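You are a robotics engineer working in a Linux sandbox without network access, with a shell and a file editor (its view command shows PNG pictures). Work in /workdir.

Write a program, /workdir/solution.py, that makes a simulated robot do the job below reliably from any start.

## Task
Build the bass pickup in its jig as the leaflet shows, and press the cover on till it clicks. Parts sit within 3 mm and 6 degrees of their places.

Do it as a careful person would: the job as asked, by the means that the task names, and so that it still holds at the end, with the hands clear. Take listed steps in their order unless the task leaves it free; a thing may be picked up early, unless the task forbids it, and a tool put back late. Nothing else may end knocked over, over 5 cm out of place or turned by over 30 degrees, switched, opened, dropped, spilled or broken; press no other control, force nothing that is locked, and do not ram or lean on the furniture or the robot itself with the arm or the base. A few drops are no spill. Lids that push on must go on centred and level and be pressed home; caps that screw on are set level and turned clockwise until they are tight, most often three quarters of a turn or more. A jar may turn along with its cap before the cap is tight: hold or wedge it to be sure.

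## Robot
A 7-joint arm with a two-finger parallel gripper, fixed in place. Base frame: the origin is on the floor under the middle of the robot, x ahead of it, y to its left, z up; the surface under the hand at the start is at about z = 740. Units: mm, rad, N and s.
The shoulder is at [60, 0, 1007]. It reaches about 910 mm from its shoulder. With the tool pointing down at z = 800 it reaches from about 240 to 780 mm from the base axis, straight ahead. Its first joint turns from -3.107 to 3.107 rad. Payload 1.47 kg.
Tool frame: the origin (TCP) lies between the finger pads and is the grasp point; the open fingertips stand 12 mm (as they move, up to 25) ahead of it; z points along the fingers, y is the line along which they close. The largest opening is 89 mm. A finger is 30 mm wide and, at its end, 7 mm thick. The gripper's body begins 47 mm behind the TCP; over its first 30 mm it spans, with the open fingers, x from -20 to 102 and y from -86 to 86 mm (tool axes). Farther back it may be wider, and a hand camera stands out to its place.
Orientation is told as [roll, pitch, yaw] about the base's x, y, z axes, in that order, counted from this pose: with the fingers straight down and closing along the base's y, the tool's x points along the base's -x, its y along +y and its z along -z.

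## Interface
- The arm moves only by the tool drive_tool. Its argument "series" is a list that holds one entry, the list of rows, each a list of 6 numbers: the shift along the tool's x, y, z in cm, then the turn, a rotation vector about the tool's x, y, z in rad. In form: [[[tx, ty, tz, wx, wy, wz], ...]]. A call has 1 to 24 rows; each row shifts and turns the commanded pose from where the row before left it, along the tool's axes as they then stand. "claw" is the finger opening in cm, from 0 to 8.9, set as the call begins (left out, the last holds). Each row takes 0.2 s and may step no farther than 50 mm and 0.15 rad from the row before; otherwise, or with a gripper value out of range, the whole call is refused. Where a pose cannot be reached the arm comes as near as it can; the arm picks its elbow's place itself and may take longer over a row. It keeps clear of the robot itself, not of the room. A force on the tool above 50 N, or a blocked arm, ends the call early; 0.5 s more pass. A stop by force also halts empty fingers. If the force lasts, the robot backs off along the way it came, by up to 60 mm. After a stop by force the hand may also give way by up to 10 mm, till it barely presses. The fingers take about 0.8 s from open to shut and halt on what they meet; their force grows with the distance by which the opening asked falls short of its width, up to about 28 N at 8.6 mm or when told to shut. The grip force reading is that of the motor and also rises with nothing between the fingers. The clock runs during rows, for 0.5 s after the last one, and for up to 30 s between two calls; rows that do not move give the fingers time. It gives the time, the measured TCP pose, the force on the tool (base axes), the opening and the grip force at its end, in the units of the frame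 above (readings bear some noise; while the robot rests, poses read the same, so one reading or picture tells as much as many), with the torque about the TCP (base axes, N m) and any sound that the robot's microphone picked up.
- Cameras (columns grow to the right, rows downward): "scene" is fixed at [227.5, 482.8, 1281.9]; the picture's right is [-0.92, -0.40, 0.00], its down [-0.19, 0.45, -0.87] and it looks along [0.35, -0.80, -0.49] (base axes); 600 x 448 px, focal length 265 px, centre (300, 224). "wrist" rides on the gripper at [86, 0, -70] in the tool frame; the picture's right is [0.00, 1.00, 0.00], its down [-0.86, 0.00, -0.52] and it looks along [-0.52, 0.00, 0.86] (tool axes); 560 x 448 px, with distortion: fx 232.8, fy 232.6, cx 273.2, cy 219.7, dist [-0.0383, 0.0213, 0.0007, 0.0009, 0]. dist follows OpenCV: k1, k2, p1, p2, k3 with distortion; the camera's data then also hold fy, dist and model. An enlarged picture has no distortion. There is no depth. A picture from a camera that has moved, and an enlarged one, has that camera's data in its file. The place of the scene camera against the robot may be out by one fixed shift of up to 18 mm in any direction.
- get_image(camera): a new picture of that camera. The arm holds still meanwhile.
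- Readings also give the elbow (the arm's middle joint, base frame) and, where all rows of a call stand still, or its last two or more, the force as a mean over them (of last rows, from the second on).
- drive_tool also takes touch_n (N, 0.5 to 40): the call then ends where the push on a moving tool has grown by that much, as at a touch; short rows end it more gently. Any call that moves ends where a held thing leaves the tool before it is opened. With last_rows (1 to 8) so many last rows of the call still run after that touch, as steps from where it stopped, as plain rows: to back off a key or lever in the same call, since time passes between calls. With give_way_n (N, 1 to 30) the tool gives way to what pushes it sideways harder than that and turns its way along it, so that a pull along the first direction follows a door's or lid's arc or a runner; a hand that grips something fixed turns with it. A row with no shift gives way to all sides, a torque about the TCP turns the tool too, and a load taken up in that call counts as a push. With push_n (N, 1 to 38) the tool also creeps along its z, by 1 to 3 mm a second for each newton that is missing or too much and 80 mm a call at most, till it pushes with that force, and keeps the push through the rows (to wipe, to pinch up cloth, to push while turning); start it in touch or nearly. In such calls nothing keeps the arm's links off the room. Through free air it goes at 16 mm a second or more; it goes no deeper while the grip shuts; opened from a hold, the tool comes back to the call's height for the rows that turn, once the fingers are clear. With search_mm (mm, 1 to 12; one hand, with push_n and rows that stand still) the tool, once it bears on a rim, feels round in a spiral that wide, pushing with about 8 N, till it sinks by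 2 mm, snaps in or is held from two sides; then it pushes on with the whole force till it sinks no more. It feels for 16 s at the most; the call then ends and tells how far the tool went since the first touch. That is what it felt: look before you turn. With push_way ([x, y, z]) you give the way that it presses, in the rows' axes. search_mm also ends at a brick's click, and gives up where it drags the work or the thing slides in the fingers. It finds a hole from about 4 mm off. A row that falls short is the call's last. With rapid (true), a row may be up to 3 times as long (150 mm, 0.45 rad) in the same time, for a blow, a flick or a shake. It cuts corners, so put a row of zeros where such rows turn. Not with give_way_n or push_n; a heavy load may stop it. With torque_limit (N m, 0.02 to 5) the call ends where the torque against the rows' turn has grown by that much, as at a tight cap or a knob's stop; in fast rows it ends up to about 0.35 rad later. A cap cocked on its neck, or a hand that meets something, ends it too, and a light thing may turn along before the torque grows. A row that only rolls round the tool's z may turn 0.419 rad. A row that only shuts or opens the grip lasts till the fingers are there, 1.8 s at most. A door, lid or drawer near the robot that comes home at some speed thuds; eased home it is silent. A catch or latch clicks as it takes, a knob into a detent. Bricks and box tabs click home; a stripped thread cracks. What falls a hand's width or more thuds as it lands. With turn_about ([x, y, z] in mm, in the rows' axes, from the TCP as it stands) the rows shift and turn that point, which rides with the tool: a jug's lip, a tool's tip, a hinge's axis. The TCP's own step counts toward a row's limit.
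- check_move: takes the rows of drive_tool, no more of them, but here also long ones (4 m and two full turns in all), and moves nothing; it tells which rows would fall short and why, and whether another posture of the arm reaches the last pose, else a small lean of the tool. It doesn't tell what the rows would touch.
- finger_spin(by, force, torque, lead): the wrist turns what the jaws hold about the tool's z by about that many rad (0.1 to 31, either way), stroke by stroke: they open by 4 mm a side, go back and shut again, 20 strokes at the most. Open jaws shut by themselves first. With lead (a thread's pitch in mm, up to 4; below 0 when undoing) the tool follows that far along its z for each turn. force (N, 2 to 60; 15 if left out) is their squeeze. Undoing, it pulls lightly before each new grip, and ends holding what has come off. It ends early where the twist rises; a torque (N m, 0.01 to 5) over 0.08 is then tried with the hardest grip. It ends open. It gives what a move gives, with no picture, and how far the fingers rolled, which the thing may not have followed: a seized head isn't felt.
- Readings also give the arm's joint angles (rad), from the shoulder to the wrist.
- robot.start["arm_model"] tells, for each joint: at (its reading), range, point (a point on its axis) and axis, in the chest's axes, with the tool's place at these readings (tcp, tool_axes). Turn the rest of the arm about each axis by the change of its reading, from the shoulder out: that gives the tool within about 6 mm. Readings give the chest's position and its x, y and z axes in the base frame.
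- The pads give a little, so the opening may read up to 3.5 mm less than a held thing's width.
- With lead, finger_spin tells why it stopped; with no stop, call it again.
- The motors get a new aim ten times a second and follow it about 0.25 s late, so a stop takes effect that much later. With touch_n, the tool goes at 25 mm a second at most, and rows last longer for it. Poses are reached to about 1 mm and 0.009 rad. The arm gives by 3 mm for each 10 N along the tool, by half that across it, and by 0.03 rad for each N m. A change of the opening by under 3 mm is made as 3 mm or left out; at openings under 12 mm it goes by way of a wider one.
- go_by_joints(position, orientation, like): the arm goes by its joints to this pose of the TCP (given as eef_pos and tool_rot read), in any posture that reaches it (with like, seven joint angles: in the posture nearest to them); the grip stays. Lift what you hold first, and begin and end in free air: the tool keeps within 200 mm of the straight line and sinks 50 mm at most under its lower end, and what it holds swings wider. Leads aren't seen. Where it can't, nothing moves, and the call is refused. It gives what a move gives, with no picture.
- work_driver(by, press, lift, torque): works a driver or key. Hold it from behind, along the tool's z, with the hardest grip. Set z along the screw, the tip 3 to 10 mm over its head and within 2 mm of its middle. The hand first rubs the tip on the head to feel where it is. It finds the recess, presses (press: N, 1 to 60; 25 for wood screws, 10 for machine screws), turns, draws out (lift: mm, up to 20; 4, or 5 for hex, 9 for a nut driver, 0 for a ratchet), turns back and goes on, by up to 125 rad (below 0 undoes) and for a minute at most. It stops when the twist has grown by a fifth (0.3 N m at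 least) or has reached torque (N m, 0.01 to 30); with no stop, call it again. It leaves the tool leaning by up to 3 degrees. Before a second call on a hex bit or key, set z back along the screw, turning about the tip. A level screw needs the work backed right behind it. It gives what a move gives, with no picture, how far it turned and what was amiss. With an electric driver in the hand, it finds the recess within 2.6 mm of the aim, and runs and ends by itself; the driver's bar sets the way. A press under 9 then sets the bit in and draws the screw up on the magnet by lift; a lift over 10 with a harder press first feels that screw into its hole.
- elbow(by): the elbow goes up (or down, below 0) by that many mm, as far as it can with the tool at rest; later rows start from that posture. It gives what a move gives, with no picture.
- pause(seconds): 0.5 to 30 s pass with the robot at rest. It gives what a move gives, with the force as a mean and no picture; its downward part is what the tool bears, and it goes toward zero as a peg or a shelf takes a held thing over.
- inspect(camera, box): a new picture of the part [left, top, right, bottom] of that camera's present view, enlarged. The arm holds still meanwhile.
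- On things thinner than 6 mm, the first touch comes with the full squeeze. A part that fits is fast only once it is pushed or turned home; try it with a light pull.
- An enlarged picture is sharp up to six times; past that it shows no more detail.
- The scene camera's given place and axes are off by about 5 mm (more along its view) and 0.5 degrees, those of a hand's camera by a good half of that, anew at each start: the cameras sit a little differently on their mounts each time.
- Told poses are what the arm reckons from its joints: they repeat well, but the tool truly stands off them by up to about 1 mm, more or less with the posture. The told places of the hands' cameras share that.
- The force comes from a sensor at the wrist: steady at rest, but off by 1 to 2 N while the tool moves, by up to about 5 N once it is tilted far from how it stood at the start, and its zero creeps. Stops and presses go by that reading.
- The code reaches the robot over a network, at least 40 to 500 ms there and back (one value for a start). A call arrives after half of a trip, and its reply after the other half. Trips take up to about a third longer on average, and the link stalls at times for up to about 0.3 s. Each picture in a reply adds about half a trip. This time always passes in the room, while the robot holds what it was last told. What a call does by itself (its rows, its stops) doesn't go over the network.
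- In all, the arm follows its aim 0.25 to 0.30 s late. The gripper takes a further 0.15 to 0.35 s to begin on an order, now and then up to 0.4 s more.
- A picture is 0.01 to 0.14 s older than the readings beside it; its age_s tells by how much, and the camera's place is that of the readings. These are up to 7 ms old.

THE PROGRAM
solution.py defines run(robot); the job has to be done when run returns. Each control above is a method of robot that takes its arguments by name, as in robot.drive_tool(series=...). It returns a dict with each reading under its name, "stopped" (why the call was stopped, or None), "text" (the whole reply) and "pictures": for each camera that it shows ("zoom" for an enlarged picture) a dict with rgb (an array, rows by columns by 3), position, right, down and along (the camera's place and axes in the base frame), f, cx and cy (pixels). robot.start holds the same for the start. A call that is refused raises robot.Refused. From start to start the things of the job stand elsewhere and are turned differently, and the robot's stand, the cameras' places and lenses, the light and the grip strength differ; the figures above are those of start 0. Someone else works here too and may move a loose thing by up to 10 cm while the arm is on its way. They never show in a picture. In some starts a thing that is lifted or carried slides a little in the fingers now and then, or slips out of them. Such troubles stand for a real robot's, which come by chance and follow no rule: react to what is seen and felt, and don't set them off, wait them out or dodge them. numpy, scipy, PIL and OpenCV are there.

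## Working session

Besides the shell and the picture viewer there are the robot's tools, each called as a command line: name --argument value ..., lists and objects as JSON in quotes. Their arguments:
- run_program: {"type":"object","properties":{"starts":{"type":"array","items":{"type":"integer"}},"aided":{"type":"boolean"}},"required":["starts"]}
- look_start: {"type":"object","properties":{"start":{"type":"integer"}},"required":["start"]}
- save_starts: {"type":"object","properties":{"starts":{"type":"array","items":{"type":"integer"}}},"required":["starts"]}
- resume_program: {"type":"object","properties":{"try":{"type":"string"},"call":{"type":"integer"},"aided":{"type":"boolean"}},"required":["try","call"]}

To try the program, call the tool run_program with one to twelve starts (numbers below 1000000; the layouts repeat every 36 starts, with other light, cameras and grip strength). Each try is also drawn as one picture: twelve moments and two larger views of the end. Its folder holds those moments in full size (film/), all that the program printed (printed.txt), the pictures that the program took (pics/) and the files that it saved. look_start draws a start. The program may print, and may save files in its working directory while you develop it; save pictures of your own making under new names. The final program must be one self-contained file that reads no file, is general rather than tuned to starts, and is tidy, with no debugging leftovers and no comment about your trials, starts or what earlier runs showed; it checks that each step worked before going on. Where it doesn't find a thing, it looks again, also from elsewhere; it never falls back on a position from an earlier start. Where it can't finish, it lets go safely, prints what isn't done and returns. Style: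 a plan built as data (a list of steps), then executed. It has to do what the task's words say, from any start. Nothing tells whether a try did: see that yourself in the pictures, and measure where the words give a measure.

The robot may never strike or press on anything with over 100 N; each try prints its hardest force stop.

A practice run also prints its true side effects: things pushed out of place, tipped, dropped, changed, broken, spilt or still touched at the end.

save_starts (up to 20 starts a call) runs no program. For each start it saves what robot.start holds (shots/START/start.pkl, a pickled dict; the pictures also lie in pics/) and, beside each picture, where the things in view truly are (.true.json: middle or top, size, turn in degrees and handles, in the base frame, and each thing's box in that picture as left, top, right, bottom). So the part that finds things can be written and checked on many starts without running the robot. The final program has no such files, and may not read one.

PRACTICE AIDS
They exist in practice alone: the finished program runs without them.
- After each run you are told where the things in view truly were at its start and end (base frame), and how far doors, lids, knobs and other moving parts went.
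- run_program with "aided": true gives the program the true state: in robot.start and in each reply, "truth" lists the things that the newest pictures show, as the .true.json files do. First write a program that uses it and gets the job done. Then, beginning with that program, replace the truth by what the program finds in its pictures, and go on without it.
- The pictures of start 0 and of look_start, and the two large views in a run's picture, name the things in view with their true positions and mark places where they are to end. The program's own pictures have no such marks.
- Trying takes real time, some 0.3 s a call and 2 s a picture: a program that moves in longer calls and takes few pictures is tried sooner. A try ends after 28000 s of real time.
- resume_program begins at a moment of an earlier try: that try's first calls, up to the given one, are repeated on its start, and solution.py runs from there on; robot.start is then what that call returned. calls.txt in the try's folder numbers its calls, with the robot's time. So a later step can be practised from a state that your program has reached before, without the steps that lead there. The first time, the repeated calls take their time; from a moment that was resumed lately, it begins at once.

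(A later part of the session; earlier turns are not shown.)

```bash
cd /workdir; cat src/55_survey.py; cat src/40_hand.py; cat src/10_frames.py
```

```text
# ---------------------------------------------------------------- the bench

STOCK = {"stand": 1, "cover": 1, "plate": 1, "rest": 1, "coil": 2, "magnet": 1, "pole": 8}
SIDES = np.pi * np.array([0.5, 1.0, 1.5])       # twists of the tool for looking at a thing from three sides


def overview(hand, aside):
    """Pictures of the whole bench from above, every part of it from two sides. The stops lie that far aside."""
    stops = [(450, y) for y in (-330, -110, 110, 330)] + [(630, 310), (690, 110), (690, -110), (630, -310)]
    stops = np.add(stops, (0, aside))
    hand.unwind(tool_pose((*stops[0], BENCH + 260), np.pi / 2))
    views = []
    for yaw, way in ((np.pi / 2, 1), (1.5 * np.pi, -1)):
        for x, y in stops[::way]:
            hand.travel(tool_pose((x, y, BENCH + 260), yaw), stride=48, within=40)
            views.append(hand.picture(np.array([hand.axis[0] - 30 * way * (x > 500), 0]), 280))
            note("overview", views[-1])
    hand.camera.bench_tint = np.median([view.tint()[::8, ::8] for view in views], (0, 1, 2))
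    return views


class Bench:
    """What stands where."""

    def __init__(self, hand):
        self.hand, self.jig, self.things = hand, None, []
        self.clutter = np.empty((0, 3))     # points on top of all else that is in the way
        self.patches = []                   # cells of small things that are not recognised
        self.sound = False                  # all has been as expected since the last survey
        self.upset = False                  # something has gone wrong since the start
        self.surveys = 0                    # each one looks from other places

    def loose(self, kind):
        return [thing for thing in self.things if thing.kind == kind and not thing.placed]

    def missing(self, kind):
        return STOCK[kind] - sum(thing.kind == kind for thing in self.things)

    def others(self, thing):
        return [other for other in self.things if other is not thing]

    def on_jig(self, thing):
        half = np.array(self.jig.shape.size) / 2
        return box_distance(thing.skin(), [(self.jig.pose, half * (-1, -1, 2), half * (1, 1, 10))]).min() < 0

    def survey(self, wanted):
        """Finds everything anew, and takes more pains over poles and the wanted kind."""
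        views = overview(self.hand, (0, 35, -35)[self.surveys % 3])
        self.surveys += 1
        if self.jig is None:
            self.jig = set_up(self.hand, Ground(views))
        ground = Ground(views, [self.jig, *(thing for thing in self.things if thing.placed)])
        self.things = ground.known
        for kind in STOCK:
            ground.find(kind, self.missing(kind), anywhere=SHAPES[kind].colour == "wood")
        self.chart(ground)
        for kind in dict.fromkeys((wanted, "pole")):
            self.hunt(kind, ground)
            ground.find(kind, self.missing(kind), anywhere=True)
        self.chart(ground)
        self.sound = True
        say("survey", " ".join(f"{t.kind}({t.centre[0]:.0f},{t.centre[1]:.0f},{np.degrees(tilt(t.pose)):.0f})" for t in self.things if not t.placed))

    def chart(self, ground):
        """Takes large unknown things to rise as steeply as the leaflet, small ones as high as a part of their size."""
        large, self.patches = ground.remainder()
        small = sum(cells * np.clip(9 + cells.sum() * CELL ** 2 / 100, 11, 50) for cells in self.patches)
        heights = np.where(large, 30 + 1.75 * CELL * ndimage.distance_transform_edt(large), small)
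        points = np.dstack([CELLS, BENCH + heights])
        self.clutter = np.vstack([points[::2, ::2][large[::2, ::2]], points[(heights > 0) & ~large]])

    def hunt(self, kind, ground):
        """Takes close looks for missing things: at unknown patches, then on top of other things."""
        shape = SHAPES[kind]
        spacing = 2.0 if shape.round else 3.0
        patches = [CELLS[cells] for cells in self.patches[:8]]
        areas = [around(patch.mean(0), np.ptp(patch, axis=0).max() / 4 + 10, spacing) for patch in patches
                 if 0.1 < len(patch) * CELL ** 2 / (shape.size[0] * max(shape.size[1:])) < 15]
        for thing in sorted(self.things, key=lambda t: t.shape.size[0] * (t is not self.jig or not self.upset)):
            if not thing.placed and not thing.shape.round:
                spots = grid(*(span(side / 2, spacing) for side in thing.shape.size[:2]))
                areas.append(apply(thing.pose, [(x, y, 0) for x, y in spots])[:, :2])
        for area in areas:
            if self.missing(kind) and (thing := self.examine(kind, area)):
                ground.add(thing)

    def examine(self, kind, area):
        """Looks for a thing of the kind whose middle is in the area. One pose has to fit from three sides."""
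        shape, boxes = SHAPES[kind], boxes_of(self.things)
        places = on_top(area, boxes)
        sides = np.roll(SIDES, self.surveys - 1)
        views = [self.look_down(places, sides[0], shape.size[0] / 2 + 10)]
        fits, likely = sweep(kind, places, views[0], boxes), []
        note("examine", views[0], [Thing(kind, fits[0][0])], fits[0][1], self.things)
        for pose, share in fits:
            thing = Thing(kind, pose)
            apart = all(np.linalg.norm(thing.centre - other.centre) > 8 for other in likely)
            if apart and share > max(0.4, fits[0][1] - 0.25):
                likely.append(thing)
        if not likely:
            return None
        points = np.vstack([thing.skin() for thing in likely[:4]])
        views += [self.look_down(points, turn, 15) for turn in sides[1:]]
        pose, share = ranked(confirm(thing, views, boxes) for thing in likely[:4])[0]
        note("second look", views[1], [Thing(kind, pose)], share)
        note("second look", views[2], [Thing(kind, pose)], share)
        say("examine", kind, len(likely), show(pose), round(share, 2))
        return Thing(kind, pose) if share > (0.46 if shape.round else 0.55) else None

    def look_down(self, points, turn, margin):
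        """A close picture of the points, with the tool at that twist."""
        out = ((points.min(0) + points.max(0)) / 2 - SHOULDER)[:2]
        place = (*(SHOULDER[:2] + unit(out) * np.clip(np.linalg.norm(out), 290, 680)), TRAVEL)
        self.hand.travel(tool_pose(place, bearing(place) + turn), claw=8.9, within=20)
        return self.hand.look(points, margin)

    def free_spots(self, thing):
        """Places within easy reach that lie far from everything, the roomiest first."""
        spots = np.array(grid(range(360, 641, 20), range(-380, 301, 20)), float)
        taken = np.vstack([self.clutter, *(other.skin() for other in self.others(thing))])
        room = KDTree(taken[:, :2]).query(spots)[0]
        merit = np.minimum(room, 110) - 0.05 * np.linalg.norm(spots - self.jig.centre[:2], axis=1)
        return [(*spots[i], BENCH) for i in np.argsort(-merit)[:60:6]]


# ---------------------------------------------------------------- the arm

TRAVEL = BENCH + 100.0      # at this height the TCP and what it holds pass over everything on the bench


class Hand:
    """The arm with its gripper and its camera."""

    def __init__(self, robot):
        self.robot = robot
        self.rise = 0.0         # added to the told height, so that the bench is felt at BENCH
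        self.latched = False    # a snap has been heard, and no pop since
        self.read(robot.start)
        picture = robot.start["pictures"]["wrist"]
        self.told_mount = inverse(self.pose) @ camera_pose(picture)
        self.camera = Camera(self.told_mount)
        self.focus, self.axis = picture["f"], np.array([picture["cx"], picture["cy"]])
        self.picture_size = np.array(picture["rgb"].shape[1::-1])

    def read(self, reply):
        self.reply, self.opening = reply, reply["opening"]
        turn = Rotation.from_euler("xyz", reply["tool_rot"]).as_rotvec()
        self.pose = frame(reply["eef_pos"] + self.rise * UP, turn) @ FINGERS_DOWN
        self.force = np.array(reply.get("mean force", reply["wrist_force"]))
        heard = str(reply.get("heard"))
        self.latched = (self.latched or "snap" in heard) and "pop" not in heard

    @property
    def place(self):
        return self.pose[:3, 3]

    def drive(self, rows, **options):
        """Runs the rows and tells why they were cut short, if they were."""
        for first in range(0, len(rows), 24):
            try:
                self.read(self.robot.drive_tool(series=[np.array(rows[first:first + 24]).tolist()], **options))
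            except self.robot.Refused as reason:
                raise Trouble(f"a move was refused: {reason}") from reason
            if self.reply["stopped"]:
                break
        return self.reply["stopped"]

    def rows_through(self, goals, stride):
        """Rows along straight lines, turning the way round that the last joint allows."""
        wound = np.pi - self.reply["joint angles"][6]
        twists = [wound + (twist(self.pose) - wound + np.pi) % (2 * np.pi) - np.pi, *map(twist, goals)]
        stops = [np.r_[pose[:3, 3], turn + bearing(pose[:3, 3]), yaw_and_lean(pose)[1]]
                 for pose, turn in zip([self.pose, *goals], twists)]
        poses = [self.pose]
        for a, b in zip(stops, stops[1:]):
            length, angle = np.linalg.norm((b - a)[:3]), abs(b - a)[3] + np.linalg.norm((b - a)[4:])
            count = int(max(length / stride, angle / 0.14)) + 1
            poses += [tool_pose(p[:3], p[3], p[4:]) for p in np.linspace(a, b, count + 1)[1:]]
        return [np.r_[move[:3, 3] / 10, turn_of(move)] for move in (inverse(a) @ b for a, b in zip(poses, poses[1:]))]

    def go(self, *goals, stride=40.0, within=2.0, **options):
        """Moves through free air and checks that it has arrived."""
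        for _ in range(3):
            stopped = self.drive([*self.rows_through(goals, stride), np.zeros(6)], **options)
            if stopped and ("left the tool" not in stopped or self.has_shut()):
                raise Trouble(f"the arm was stopped: {stopped}")
            miss = inverse(goals[-1]) @ self.pose
            if np.linalg.norm(miss[:3, 3]) < within and np.linalg.norm(turn_of(miss)) < within / 100:
                return
            say("miss", miss[:3, 3], turn_of(miss), self.reply["joint angles"], self.reply["text"][:200])
            goals = goals[-1:]
        raise Trouble("the arm does not get there")

    def has_shut(self):
        """Gives the fingers time, and tells whether they have shut on nothing."""
        self.drive([np.zeros(6)] * 3)
        return self.opening < 2

    def cross(self, goal, height, **options):
        """Up to that height, across and down."""
        stops = []
        if np.linalg.norm((goal - self.pose)[:2]) > 8 or goal[:3, 2] @ self.pose[:3, 2] < 0.85:
            stops = [shifted(pose, (height - pose[2, 3]) * UP) for pose in (self.pose, goal) if pose[2, 3] < height - 2]
        self.go(*stops, goal, **options)

    def travel(self, goal, **options):
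        """Crosses over with empty fingers. The readings shift with the arm's posture, so it keeps to one kind."""
        self.cross(goal, TRAVEL, **options)
        if abs(self.reply["joint angles"][2]) > 1.2 and tilt(goal) < 0.4:
            say("unwind", self.reply["joint angles"])
            self.unwind(shifted(goal, max(0, BENCH + 200 - goal[2, 3]) * UP))
            self.go(goal, **options)
            say("unwound", self.reply["joint angles"])

    def unwind(self, goal):
        """Goes high above the bench to the goal, into the posture with the elbow up and the upper arm unrolled."""
        self.lift(max(0, goal[2, 3] - self.place[2]))
        posture = [bearing(goal[:3, 3]), 0.3, 0, 1.8, 0, 1.2, np.pi - twist(goal)]
        angles = Rotation.from_matrix((goal @ FINGERS_DOWN)[:3, :3]).as_euler("xyz")
        with suppress(self.robot.Refused):
            self.read(self.robot.go_by_joints(position=goal[:3, 3].tolist(), orientation=angles.tolist(), like=posture))

    def lift(self, height):
        """Goes straight up, as far as the arm can."""
        top = self.place[2] + height
        for _ in range(2):
            if top - self.place[2] > 3:
                self.shift((top - self.place[2]) * UP, stride=10 + height / 8)

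    def shift(self, by, stride=10.0, **options):
        """Shifts the commanded pose, which keeps a fine setting as it is."""
        count = int(np.linalg.norm(by) / stride) + 1
        return self.drive([np.r_[by @ self.pose[:3, :3] / count / 10, 0, 0, 0]] * count + [np.zeros(6)], **options)

    def touch(self, by, force=3.0):
        """Creeps on until it touches something, and tells whether it did."""
        return bool(self.shift(by, stride=max(1.5, np.linalg.norm(by) / 22), touch_n=force))

    def feel(self, place, yaw, opening, push=0):
        """Touches that place with the fingertips, tells how much higher it is, and may then push on it."""
        aim = tool_pose(place + fingertip(opening) * UP, yaw)
        self.travel(shifted(aim, 16 * UP), claw=opening / 10)
        touched = self.touch(aim[:3, 3] - 8 * UP - self.place)
        higher = self.place[2] - aim[2, 3]
        say("press", round(higher, 2), self.force, (self.place - aim[:3, 3])[:2])
        if touched and push:
            self.drive([np.zeros(6)] * 6, push_n=push)
            say("push", push, round(self.place[2] - aim[2, 3], 2), self.force, self.latched)
        self.lift(aim[2, 3] + max(16, higher + 8) - self.place[2])
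        return higher

    def grip(self, opening):
        self.drive([np.zeros(6)] * 2, claw=np.clip(opening, 0, 89) / 10)

    def picture(self, centre, width):
        """An enlarged picture about that pixel."""
        half = self.picture_size / self.picture_size[0] * np.clip(width, 94, self.picture_size[0]) / 2
        centre = np.clip(centre, half, self.picture_size - half)
        box = np.rint([*(centre - half), *(centre + half)]).astype(int).tolist()
        picture = self.robot.inspect(camera="wrist", box=box)["pictures"]["zoom"]
        return View(picture, self.pose, self.opening, self.camera)

    def look(self, points, margin=8.0):
        """An enlarged picture that shows the points with a margin (mm) around them."""
        local = apply(inverse(self.pose @ self.camera.mount), points)
        pixels = self.axis + self.focus * local[:, :2] / local[:, 2:]
        extent = np.ptp(pixels, axis=0) + 2 * margin * self.focus / local[:, 2].mean()
        width = (extent / self.picture_size).max() * self.picture_size[0]
        return self.picture((pixels.min(0) + pixels.max(0)) / 2, width)
"""Builds the bass pickup in its jig, step by step as the leaflet shows.

Lengths are in mm, angles in rad, forces in N. A pose is a 4 x 4 matrix.
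Every thing has its origin in the middle of its underside, with x along its length.
"""
import itertools
from contextlib import contextmanager, suppress
from dataclasses import dataclass, field

import cv2
import numpy as np
from scipy import ndimage
from scipy.optimize import least_squares
from scipy.spatial import KDTree
from scipy.spatial.transform import Rotation

UP = np.array([0.0, 0.0, 1.0])
FINGERS_DOWN = np.diag([-1.0, 1.0, -1.0, 1.0])
SHOULDER = np.array([60.0, 0.0, 1007.0])
BENCH = 740.0


class Trouble(Exception):
    """Something did not go as planned; the step may be tried again."""


# ---------------------------------------------------------------- poses

def frame(place=(0, 0, 0), turn=(0, 0, 0)):
    pose = np.eye(4)
    pose[:3, :3] = cv2.Rodrigues(np.array(turn, float))[0]
    pose[:3, 3] = place
    return pose


def inverse(pose):
    return np.linalg.inv(pose)


def apply(pose, points):
    return np.asarray(points, float) @ pose[:3, :3].T + pose[:3, 3]


def turn_of(pose):
    return Rotation.from_matrix(pose[:3, :3]).as_rotvec()


def shifted(pose, by):
    return frame(by) @ pose


def unit(vectors):
    return vectors / np.maximum(np.linalg.norm(vectors, axis=-1, keepdims=True), 1e-9)


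def turn_between(a, b):
    """The shortest rotation vector that takes direction a to direction b."""
    axis = np.cross(a, b)
    return unit(axis) * np.arctan2(np.linalg.norm(axis), np.dot(a, b))


def heading(pose):
    return np.arctan2(pose[1, 0], pose[0, 0])


def tilt(pose):
    """How far the pose's z axis is from upright, either end up."""
    return np.arccos(min(1.0, abs(pose[2, 2])))


def tool_pose(place, yaw, lean=(0, 0, 0)):
    return frame(place, lean) @ frame(turn=yaw * UP) @ FINGERS_DOWN


def yaw_and_lean(tool):
    lean = turn_between(-UP, tool[:3, 2])
    return heading(frame(turn=-lean) @ tool @ FINGERS_DOWN), lean


def bearing(place):
    return np.arctan2(place[1] - SHOULDER[1], place[0] - SHOULDER[0])


def twist(tool):
    """The tool's yaw against the arm's bearing. The last joint cannot pass twist 0."""
    return (yaw_and_lean(tool)[0] - bearing(tool[:3, 3])) % (2 * np.pi)


def in_reach(tool):
    """Whether the arm takes this pose with some room to spare in stretch and twist."""
    to_flange = apply(tool, (0, 0, -247)) - SHOULDER
    along = to_flange @ tool[:3, 2]
    across = np.sqrt(to_flange @ to_flange - along ** 2)
    return 200 < np.hypot(across - 76, along) < 638 and abs(twist(tool) - np.pi) < np.pi - 0.4
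```

```bash
cd /workdir; cat src/20_shapes.py; cat dev/evalplan.py; cat dev/build.sh; cat dev/inject_pole.py
```

```text
# ---------------------------------------------------------------- shapes

PITCH = 19.0                                # between the poles of one row
ROW = 11.75                                 # from the pickup's middle to either row
PIN = 39.5                                  # from the pickup's middle to the pins
HOLES = PITCH * np.array([-1.5, -0.5, 0.5, 1.5])
PIN_WIDTH = 3.2
RECESS_FLOOR, PLATE_TOP, COLLAR_TOP, PIN_TOP, COIL_TOP = 2.0, 4.0, 10.0, 21.5, 23.0
JIG_FLOOR, FENCE_TOP = 16.0, 19.0
CORNERS = np.array(list(itertools.product((False, True), repeat=3)))


@dataclass(eq=False)
class Shape:
    size: tuple                 # length, width and height of the body
    colour: str
    edges: np.ndarray           # rows of: point, tangent, normals of the two faces that meet, side it shows from
    extras: list = field(default_factory=list)      # boxes (low, high) that stand out of the body
    rolls: tuple = (0,)         # about its length, onto each side that it may have fallen on
    reversible: bool = False    # it is the same upside down
    round: bool = False
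    hollow: bool = False
    vivid: float = 0.6          # how clearly its colour stands out from the bench at least

    def __post_init__(self):
        length, width, height = self.size
        self.middle = np.array([0, 0, height / 2])
        self.detail = np.count_nonzero(self.edges[:, 12] >= 0)      # how many edge points can show at once
        self.flips = [(1, 1, 1), (-1, -1, 1)] + [(1, -1, -1), (-1, 1, -1)] * self.reversible
        self.boxes = [((-length / 2, -width / 2, 0), (length / 2, width / 2, height)), *self.extras]
        self.skin = np.vstack([self.middle, *(box_skin(*box) for box in self.boxes)])
        if self.hollow:
            self.skin = self.skin[(np.abs(self.skin) > (length / 2 - 1, width / 2 - 1, height - 1)).any(1)]
        if self.round:
            radius = np.hypot(*self.skin[:, :2].T)
            self.skin[:, :2] *= np.minimum(1, width / 2 / np.maximum(radius, 1e-6))[:, None]


def box_skin(low, high, spacing=2.5):
    """Points all over the surface of a box."""
    ticks = [np.linspace(a, b, int((b - a) / spacing) + 2) for a, b in zip(low, high)]
    points = np.stack(np.meshgrid(*ticks), -1).reshape(-1, 3)
    return points[(np.isclose(points, low) | np.isclose(points, high)).any(1)]


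def straight(a, b, normal):
    """A piece of a plane contour, as rows of x, y and the outward normal."""
    count = max(3, int(np.linalg.norm(np.subtract(b, a)) / 3))
    share = (np.arange(count)[:, None] + 0.5) / count
    return np.hstack([np.multiply(a, 1 - share) + np.multiply(b, share), np.tile(normal, (count, 1))])


def arc(x, y, radius, count, start=0.0, span=2 * np.pi):
    angles = start + span * (np.arange(count) + 0.5) / count
    normals = np.column_stack([np.cos(angles), np.sin(angles)])
    return np.hstack([(x, y) + radius * normals, normals])


def four_fold(*quarter):
    """A contour's first quarter with its three mirror images."""
    return np.vstack([np.vstack(quarter) * (sx, sy, sx, sy) for sx in (1, -1) for sy in (1, -1)])


def oblong(a, b, corner=0.0):
    pieces = [straight((0, b), (a - corner, b), (0, 1))]
    if corner < b:
        pieces.append(straight((a, 0), (a, b - corner), (1, 0)))
    if corner:
        pieces.append(arc(a - corner, b - corner, corner, int(corner * 0.7), span=np.pi / 2))
    return four_fold(*pieces)


def rim(contour, z, face=1.0, slope=0.0):
    """A contour as an edge at height z, between its wall and a face that looks up (1), down (-1)
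    or is not to be told from the ground behind it (0). A slope makes that face a chamfer."""
    x, y, nx, ny = contour.T
    zero = np.zeros_like(x)
    other = unit(np.column_stack([slope * nx, slope * ny, zero + face]))
    return np.column_stack([x, y, zero + z, -ny, nx, zero, nx, ny, zero, other, zero])


def prism(contour, top, bottom=0.0):
    return np.vstack([rim(contour, top), rim(contour, bottom, -1)])


def uprights(a, b, top):
    """The four upright edges of a box."""
    return [(sx * a, sy * b, z, 0, 0, 1, sx, 0, 0, 0, sy, 0, 0) for sx, sy, z in
            itertools.product((1, -1), (1, -1), np.linspace(1.5, top - 1.5, 3))]


def marks(contours, z, face=1.0):
    """Edges within a face, which show only from that side."""
    return rim(np.vstack(contours), z, face) + face * np.eye(13)[12]


def step(contour, *heights):
    """The edges of a low wall, which show only from above and where the wall faces the camera."""
    return np.vstack([rim(contour, z, 0) + np.eye(13)[12] for z in heights])


def pole_edges(radius, length, chamfer):
    flank = [(0, side * radius, z, 0, 0, 1, 1, 0, 0, 1, 0, 0, 0)
             for side in (1, -1) for z in np.linspace(2, length - 2, 16)]
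    end, shoulder = arc(0, 0, radius - chamfer, 24), arc(0, 0, radius, 24)
    ends = np.vstack([rim(end, length), rim(end, 0, -1)])
    ends[:, 6:9] = 0
    return np.vstack([flank, ends, rim(shoulder, length - chamfer, 1, 1), rim(shoulder, chamfer, -1, 1)])


def grid(xs, ys):
    return list(itertools.product(xs, ys))


COIL_HOLES = [arc(x, 0, 5.15, 16) for x in HOLES] + [arc(x, 0, 2.1, 10) for x in (-PIN, PIN)]
COVER_HOLES = [arc(x, y, 5.6, 16) for x, y in grid(HOLES, (-ROW, ROW))]
SHAPES = {
    "jig": Shape(
        (149, 83, JIG_FLOOR), "grey",
        np.vstack([
            rim(oblong(74.3, 41.3), JIG_FLOOR - 0.2),
            rim(four_fold(arc(66.2, 28, 4.2, 12)), JIG_FLOOR + 0.2),
            step(four_fold(straight((50.5, 0), (50.5, 26), (-1, 0)), straight((56, 0), (56, 27), (1, 0)),
                           straight((21, 27.5), (49, 27.5), (0, -1)), straight((21, 33), (50, 33), (0, 1)),
                           straight((20, 28), (20, 32.5), (-1, 0))), JIG_FLOOR, FENCE_TOP)]),
        [((x[0], y[0], JIG_FLOOR), (x[1], y[1], FENCE_TOP)) for x, y in
         grid(((20, 56), (-56, -20)), ((27.5, 33), (-33, -27.5))) + grid(((50.5, 56), (-56, -50.5)), [(-33, 33)])]),
    "plate": Shape(
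        (100, 54, PLATE_TOP), "red",
        np.vstack([
            prism(oblong(50, 27, 5.2), PLATE_TOP),
            marks([four_fold(arc(PIN, ROW, 3.2, 16))], COLLAR_TOP),
            marks([four_fold(arc(PIN, ROW, 0.6, 6))], PIN_TOP)]),
        [((x - 2, y - 2, PLATE_TOP), (x + 2, y + 2, PIN_TOP)) for x, y in grid((-PIN, PIN), (-ROW, ROW))],
        rolls=(0, np.pi)),
    "magnet": Shape(
        (72, 12, 8), "grey", np.vstack([prism(oblong(35.9, 5.9), 7.9), uprights(35.9, 5.9, 7.9)]),
        rolls=(0, np.pi / 2), reversible=True, vivid=0.8),
    "coil": Shape(
        (90.5, 22.5, 13), "grey",
        np.vstack([prism(oblong(45.25, 11.25, 11.25), 13), marks(COIL_HOLES, 13), marks(COIL_HOLES, 0, -1)]),
        rolls=(0, np.pi / 2), reversible=True),
    "cover": Shape(
        (98.5, 52.5, 22), "grey",
        np.vstack([prism(oblong(49.25, 26.25, 6.25), 22), marks(COVER_HOLES, 22),
                   marks(COVER_HOLES, 20, -1)[::2], marks([oblong(47.25, 24.25, 4.25)], 0, -1)]),
        rolls=(0, np.pi, np.pi / 2, -np.pi / 2), hollow=True),
    "pole": Shape((9.5, 9.5, 22.7), "grey", pole_edges(4.75, 22.7, 1.0), reversible=True, round=True, vivid=0.96),
    "stand": Shape((152, 84, 17), "wood", prism(oblong(75.7, 41.7), 16.8)),
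    "rest": Shape((80, 28, 10), "wood", prism(oblong(39.7, 13.7), 9.8)),
}


@dataclass(eq=False)
class Thing:
    kind: str
    pose: np.ndarray
    placed: bool = False

    @property
    def shape(self):
        return SHAPES[self.kind]

    @property
    def centre(self):
        return apply(self.pose, self.shape.middle)

    def skin(self):
        return apply(self.pose, self.shape.skin)

    def boxes(self):
        return [(self.pose, *box) for box in self.shape.boxes]

    def attitude(self):
        """The pose of its middle with the axes renamed so that z is nearest to upright, and its size along them."""
        axes, size = self.pose[:3, :3], np.array(self.shape.size)
        if self.shape.round and tilt(self.pose) > 1.1:
            side = unit(np.cross(UP, axes[:, 2]))
            axes, size = np.column_stack([axes[:, 2], side, np.cross(axes[:, 2], side)]), size[::-1]
        elif not self.shape.round and abs(axes[2, 1]) > abs(axes[2, 2]):
            axes, size = axes[:, (0, 2, 1)] * (1, -1, 1), size[[0, 2, 1]]
        pose = frame(self.centre)
        pose[:3, :3] = axes if axes[2, 2] > 0 else axes * (1, -1, -1)
        return pose, size

    def toppled(self):
        """The same thing, fallen upright about its lowest edge."""
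        skin = self.skin()
        pivot = skin[skin[:, 2] < skin[:, 2].min() + 0.5].mean(0)
        fall = frame((*pivot[:2], BENCH), turn_between(self.pose[:3, 2], UP)) @ frame(-pivot)
        return Thing(self.kind, fall @ self.pose)

    def overturned(self):
        """The same thing in the same place, but the other way up."""
        middle = self.shape.middle
        return Thing(self.kind, self.pose @ frame(middle, (np.pi, 0, 0)) @ frame(-middle))

    def levelled(self):
        """The same thing, turned about its middle onto its nearest side."""
        turn = turn_between(self.attitude()[0][:3, 2], UP)
        return Thing(self.kind, frame(self.centre, turn) @ frame(-self.centre) @ self.pose)


def boxes_of(things):
    return [box for thing in things for box in thing.boxes()]


def corners(boxes):
    return np.vstack([apply(pose, np.where(CORNERS, high, low)) for pose, low, high in boxes])


def box_distance(points, boxes):
    """From each point to the nearest of the boxes (pose, low, high); below 0 inside."""
    nearest = np.full(len(points), np.inf)
    for pose, low, high in boxes:
        local = (points - pose[:3, 3]) @ pose[:3, :3]
        beyond = np.maximum(low - local, local - high)
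        distance = np.linalg.norm(np.maximum(beyond, 0), axis=1) + np.minimum(beyond.max(1), 0)
        nearest = np.minimum(nearest, distance)
    return nearest


def on_top(places, boxes, below=np.inf):
    """The places (x, y) with the height of the bench or of the highest box there that ends below that height."""
    heights = np.full(len(places), BENCH)
    for box in boxes:
        top = corners([box])[:, 2].max()
        if top < below:
            under = box_distance(np.column_stack([places, np.full(len(places), top - 1.5)]), [box]) < -1
            heights[under] = np.maximum(heights[under], top)
    return np.column_stack([places, heights])


def fingertip(opening):
    """How far the fingertips stand ahead of the TCP. The fingers swing on 55 mm links."""
    return np.sqrt(55.0 ** 2 - (opening / 2 - 9.0) ** 2) - 29.9


def finger_boxes(tool, opening, shut=None):
    """Both fingers, with all the room that they sweep between the two openings."""
    shut = opening if shut is None else shut
    tip, inner, outer = max(fingertip(opening), fingertip(shut)), shut / 2, opening / 2
    boxes = []
    for mirror in (tool, tool @ frame(turn=np.pi * UP)):
        boxes += [(mirror, (-15, inner, -60), (15, outer + 7, tip)),
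                  (mirror, (-9, inner + 2, -60), (9, outer + 14, tip - 7.5)),
                  (mirror, (-18, inner + 2, -60), (18, outer + 27, tip - 45))]
    return boxes


def lowest(boxes):
    return corners(boxes)[:, 2].min()


def body_boxes(tool):
    """The gripper's body, its camera and the wrist."""
    return [(tool, (-22, -72, -80), (22, 72, -45)),
            (tool, (-56, -60, -160), (40, 60, -75)),
            (tool, (20, -25, -110), (106, 25, -56)),
            (tool, (-55, -55, -300), (55, 55, -150))]
import sys,time; sys.path.insert(0,'/workdir')
from dev.evalfind import *
import layouts
def world(i):
    import os
    T=[t for t in layouts.things(i) if t['name'] in KINDS]
    if os.path.exists(f'/workdir/runs/014_start{i}/more.pkl') and i!=9: T=[t for t in pickle.load(open(f'/workdir/runs/014_start{i}/more.pkl','rb'))['truth'] if t['name'] in KINDS]
    b=Bench(None); b.things=[Thing(KINDS[t['name']],frame((*t['centre'][:2],t['foot_top_z'][0]),np.radians(t['yaw'])*UP)) for t in T if not t['tilt']]
    r=[t for t in b.things if t.kind=='rest' and abs(np.cos(heading(t.pose)))<.02]; s=[t for t in b.things if t.kind=='stand' and abs(np.cos(heading(t.pose)))<.02]
    p=s[0].pose[:3,3]+(39,-186,0) if s else r[0].pose[:3,3]+(64,159,0) if r else None
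    if p is None: return None
    b.jig=Thing('jig',frame(p,np.pi/2*UP)); b.things.append(b.jig); return b
for i in map(int,sys.argv[1:]) if len(sys.argv)>1 else range(36):
    b=world(i); out=[]; t0=time.time()
    if b is None: print(i,'no jig'); continue
    for kind in ('plate','magnet','coil','pole','cover'):
        while b.loose(kind):
            t=b.loose(kind)[0]
            try:
                g,w=choose_grasp(b,t)
                if g.cost>.7 or w:
                    h=squeezed(t,g.tool); out.append(f"{kind} c{g.cost:.1f} lean{np.degrees(tilt(g.tool)):.0f} x{h[0,3]:.0f} o{g.opening-g.width:.0f} {'' if fit_for_seat(kind,h) else 'REGRASP'}{[o.kind for o in w] or ''}")
                    if not fit_for_seat(kind,h): choose_parking(b,t,h,g.width)
            except Trouble as e: out.append(f'!!{e}')
            b.things.remove(t)
    print(i,f'{time.time()-t0:.0f}s',' | '.join(out))
#!/bin/bash
cd /workdir; cat src/*.py dev/hooks.py "$@" > solution.py; python3 -m py_compile solution.py && wc -l solution.py

# ---- practice only: lets carried parts fall, to try the recovery
_hover, DROPS = _Worker.hover, dict(n=0, rng=None)
CHANCE = dict(plate=0, magnet=0, coil=0, pole=0.42, cover=0.0)
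def hover(self, goal, height):
    hand = self.hand
    if DROPS['rng'] is None: DROPS['rng'] = np.random.default_rng(int(hand.robot.start['pictures']['wrist']['rgb'].sum()) % 100000)
    rng, end = DROPS['rng'], shifted(goal, height * UP) @ inverse(self.hold)
    if np.linalg.norm((end - hand.pose)[:2, 3]) > 40 and DROPS.get(self.held.kind, 0) < 3 and tilt(end) < 0.3 and rng.random() < CHANCE[self.held.kind]:
        DROPS[self.held.kind] = DROPS.get(self.held.kind, 0) + 1
        way = (hand.place - end[:3, 3]) * (1, 1, 0)
        stop = shifted(end, unit(way) * min(np.linalg.norm(way), rng.uniform(3, 70)) + max(0, self.clear_height(end) - end[2, 3]) * UP)
        hand.cross(stop, self.clear_height(end), stride=25)
        say('INJECT', self.held.kind, hand.place, 'jig', self.bench.jig.centre)
        hand.drive([np.r_[-unit(way) @ hand.pose[:3, :3] * 0.8, 0, 0, 0]] * 4, claw=min(8.9, hand.opening / 10 + 0.8))
        hand.grip(0); hand.has_shut(); self.check_grip()
    return _hover(self, goal, height)
_Worker.hover = hover

def carry_out(step, worker):
    stuck = 0
    for _ in range(9):
        try:
            step.do(worker)
            return True
        except Trouble as trouble:
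            say("TROUBLE", step.name, trouble)
            stuck = 0 if any('INJECT' in l for l in TEXT[-4:]) else stuck + 1

            with suppress(Trouble):
                worker.recover()
            if stuck > 2: return False
    return False
```

```bash
cd /workdir; grep -n "toppled" src/*.py; cat dev/sub.py; cat tmp/plan_after.txt | head -40; cat dev/release.py
```

```text
src/20_shapes.py:188:    def toppled(self):
src/70_work.py:141:        thing.pose = Thing(thing.kind, goal).toppled().pose if 0.1 < goal[2, 2] < 0.9 else goal
def sub(f,a,b,n=1):
    s=open(f).read(); assert a in s,(f,a); assert n==0 or s.count(a)==n,(f,a,s.count(a)); open(f,'w').write(s.replace(a,b))
0 2s 
1 2s 
2 3s coil c2.1 lean11 x-7 o10 
3 2s 
4 6s pole c2.0 lean0 x0 o10 
5 2s 
6 2s 
7 2s pole c4.5 lean16 x-4 o10 REGRASP
8 2s 
9 7s pole c2.0 lean0 x0 o10  | cover c1.1 lean12 x-8 o10 
10 2s pole c0.8 lean8 x2 o10  | pole c4.5 lean16 x-4 o10 REGRASP
11 2s 
12 2s 
13 2s 
14 8s coil c1.4 lean8 x0 o10  | coil c0.7 lean4 x0 o10  | pole c2.0 lean0 x0 o10 
15 4s pole c0.8 lean0 x-3 o10 
16 2s coil c1.8 lean9 x-6 o10  | coil c1.5 lean12 x-2 o10 
17 2s 
18 2s coil c0.8 lean8 x-7 o10 
19 3s magnet c5.3 lean4 x-42 o10 REGRASP
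20 13s pole c2.8 lean0 x3 o10  | pole c0.8 lean8 x-2 o10 
21 2s 
22 10s magnet c3.5 lean4 x-0 o10 REGRASP | pole c0.8 lean8 x-2 o10  | pole c2.0 lean0 x-0 o10 
23 8s coil c0.7 lean4 x0 o10  | pole c2.0 lean0 x-0 o10 
24 2s coil c0.9 lean8 x-7 o10 
25 2s 
26 2s 
27 1s 
28 2s 
29 2s magnet c0.1 lean0 x-0 o10 ['pole'] | coil c1.5 lean16 x-8 o10  | pole c0.8 lean8 x2 o10 
30 11s pole c2.8 lean0 x-3 o10 
31 3s coil c7.2 lean16 x-0 o5  | cover c1.8 lean9 x6 o10 
32 7s pole c2.0 lean0 x0 o10 
33 2s plate c0.8 lean8 x2 o7  | magnet c0.8 lean4 x-0 o10 
34 2s magnet c1.4 lean12 x-1 o10  | coil c1.4 lean6 x-0 o10 
35 10s coil c2.1 lean16 x-4 o10  | pole c2.2 lean0 x0 o10 
# release.py OUT: src without the logging calls
import ast,glob,sys
src="".join(open(f).read() for f in sorted(glob.glob('/workdir/src/*.py')))
lines=src.split('\n'); drop=set()
def logging(n): return isinstance(n,ast.Expr) and isinstance(n.value,ast.Call) and getattr(n.value.func,'id','') in('say','note')
for n in ast.walk(ast.parse(src)):
    if logging(n): drop|=set(range(n.lineno-1,n.end_lineno))
    if isinstance(n,ast.If) and n.orelse and all(map(logging,n.orelse)):
        assert lines[n.orelse[0].lineno-2].strip()=='else:'; drop.add(n.orelse[0].lineno-2)
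out='\n'.join(l for i,l in enumerate(lines) if i not in drop)
compile(out,'x','exec'); open(sys.argv[1],'w').write(out)
tree=ast.parse(out)
used={n.id for n in ast.walk(tree) if isinstance(n,ast.Name) and isinstance(n.ctx,ast.Load)}|{n.attr for n in ast.walk(tree) if isinstance(n,ast.Attribute) and isinstance(n.ctx,ast.Load)}
defs={n.name for n in ast.walk(tree) if isinstance(n,(ast.FunctionDef,ast.ClassDef))}|{n.id for n in ast.walk(tree) if isinstance(n,ast.Name) and isinstance(n.ctx,ast.Store)}|{n.attr for n in ast.walk(tree) if isinstance(n,ast.Attribute) and isinstance(n.ctx,ast.Store)}|{a.asname or a.name for n in ast.walk(tree) if isinstance(n,(ast.Import,ast.ImportFrom)) for a in n.names}
print('unused',defs-used,'lines',len(out.split('\n')),'long',[(i+1,len(l)) for i,l in enumerate(out.split('\n')) if len(l)>125])
```

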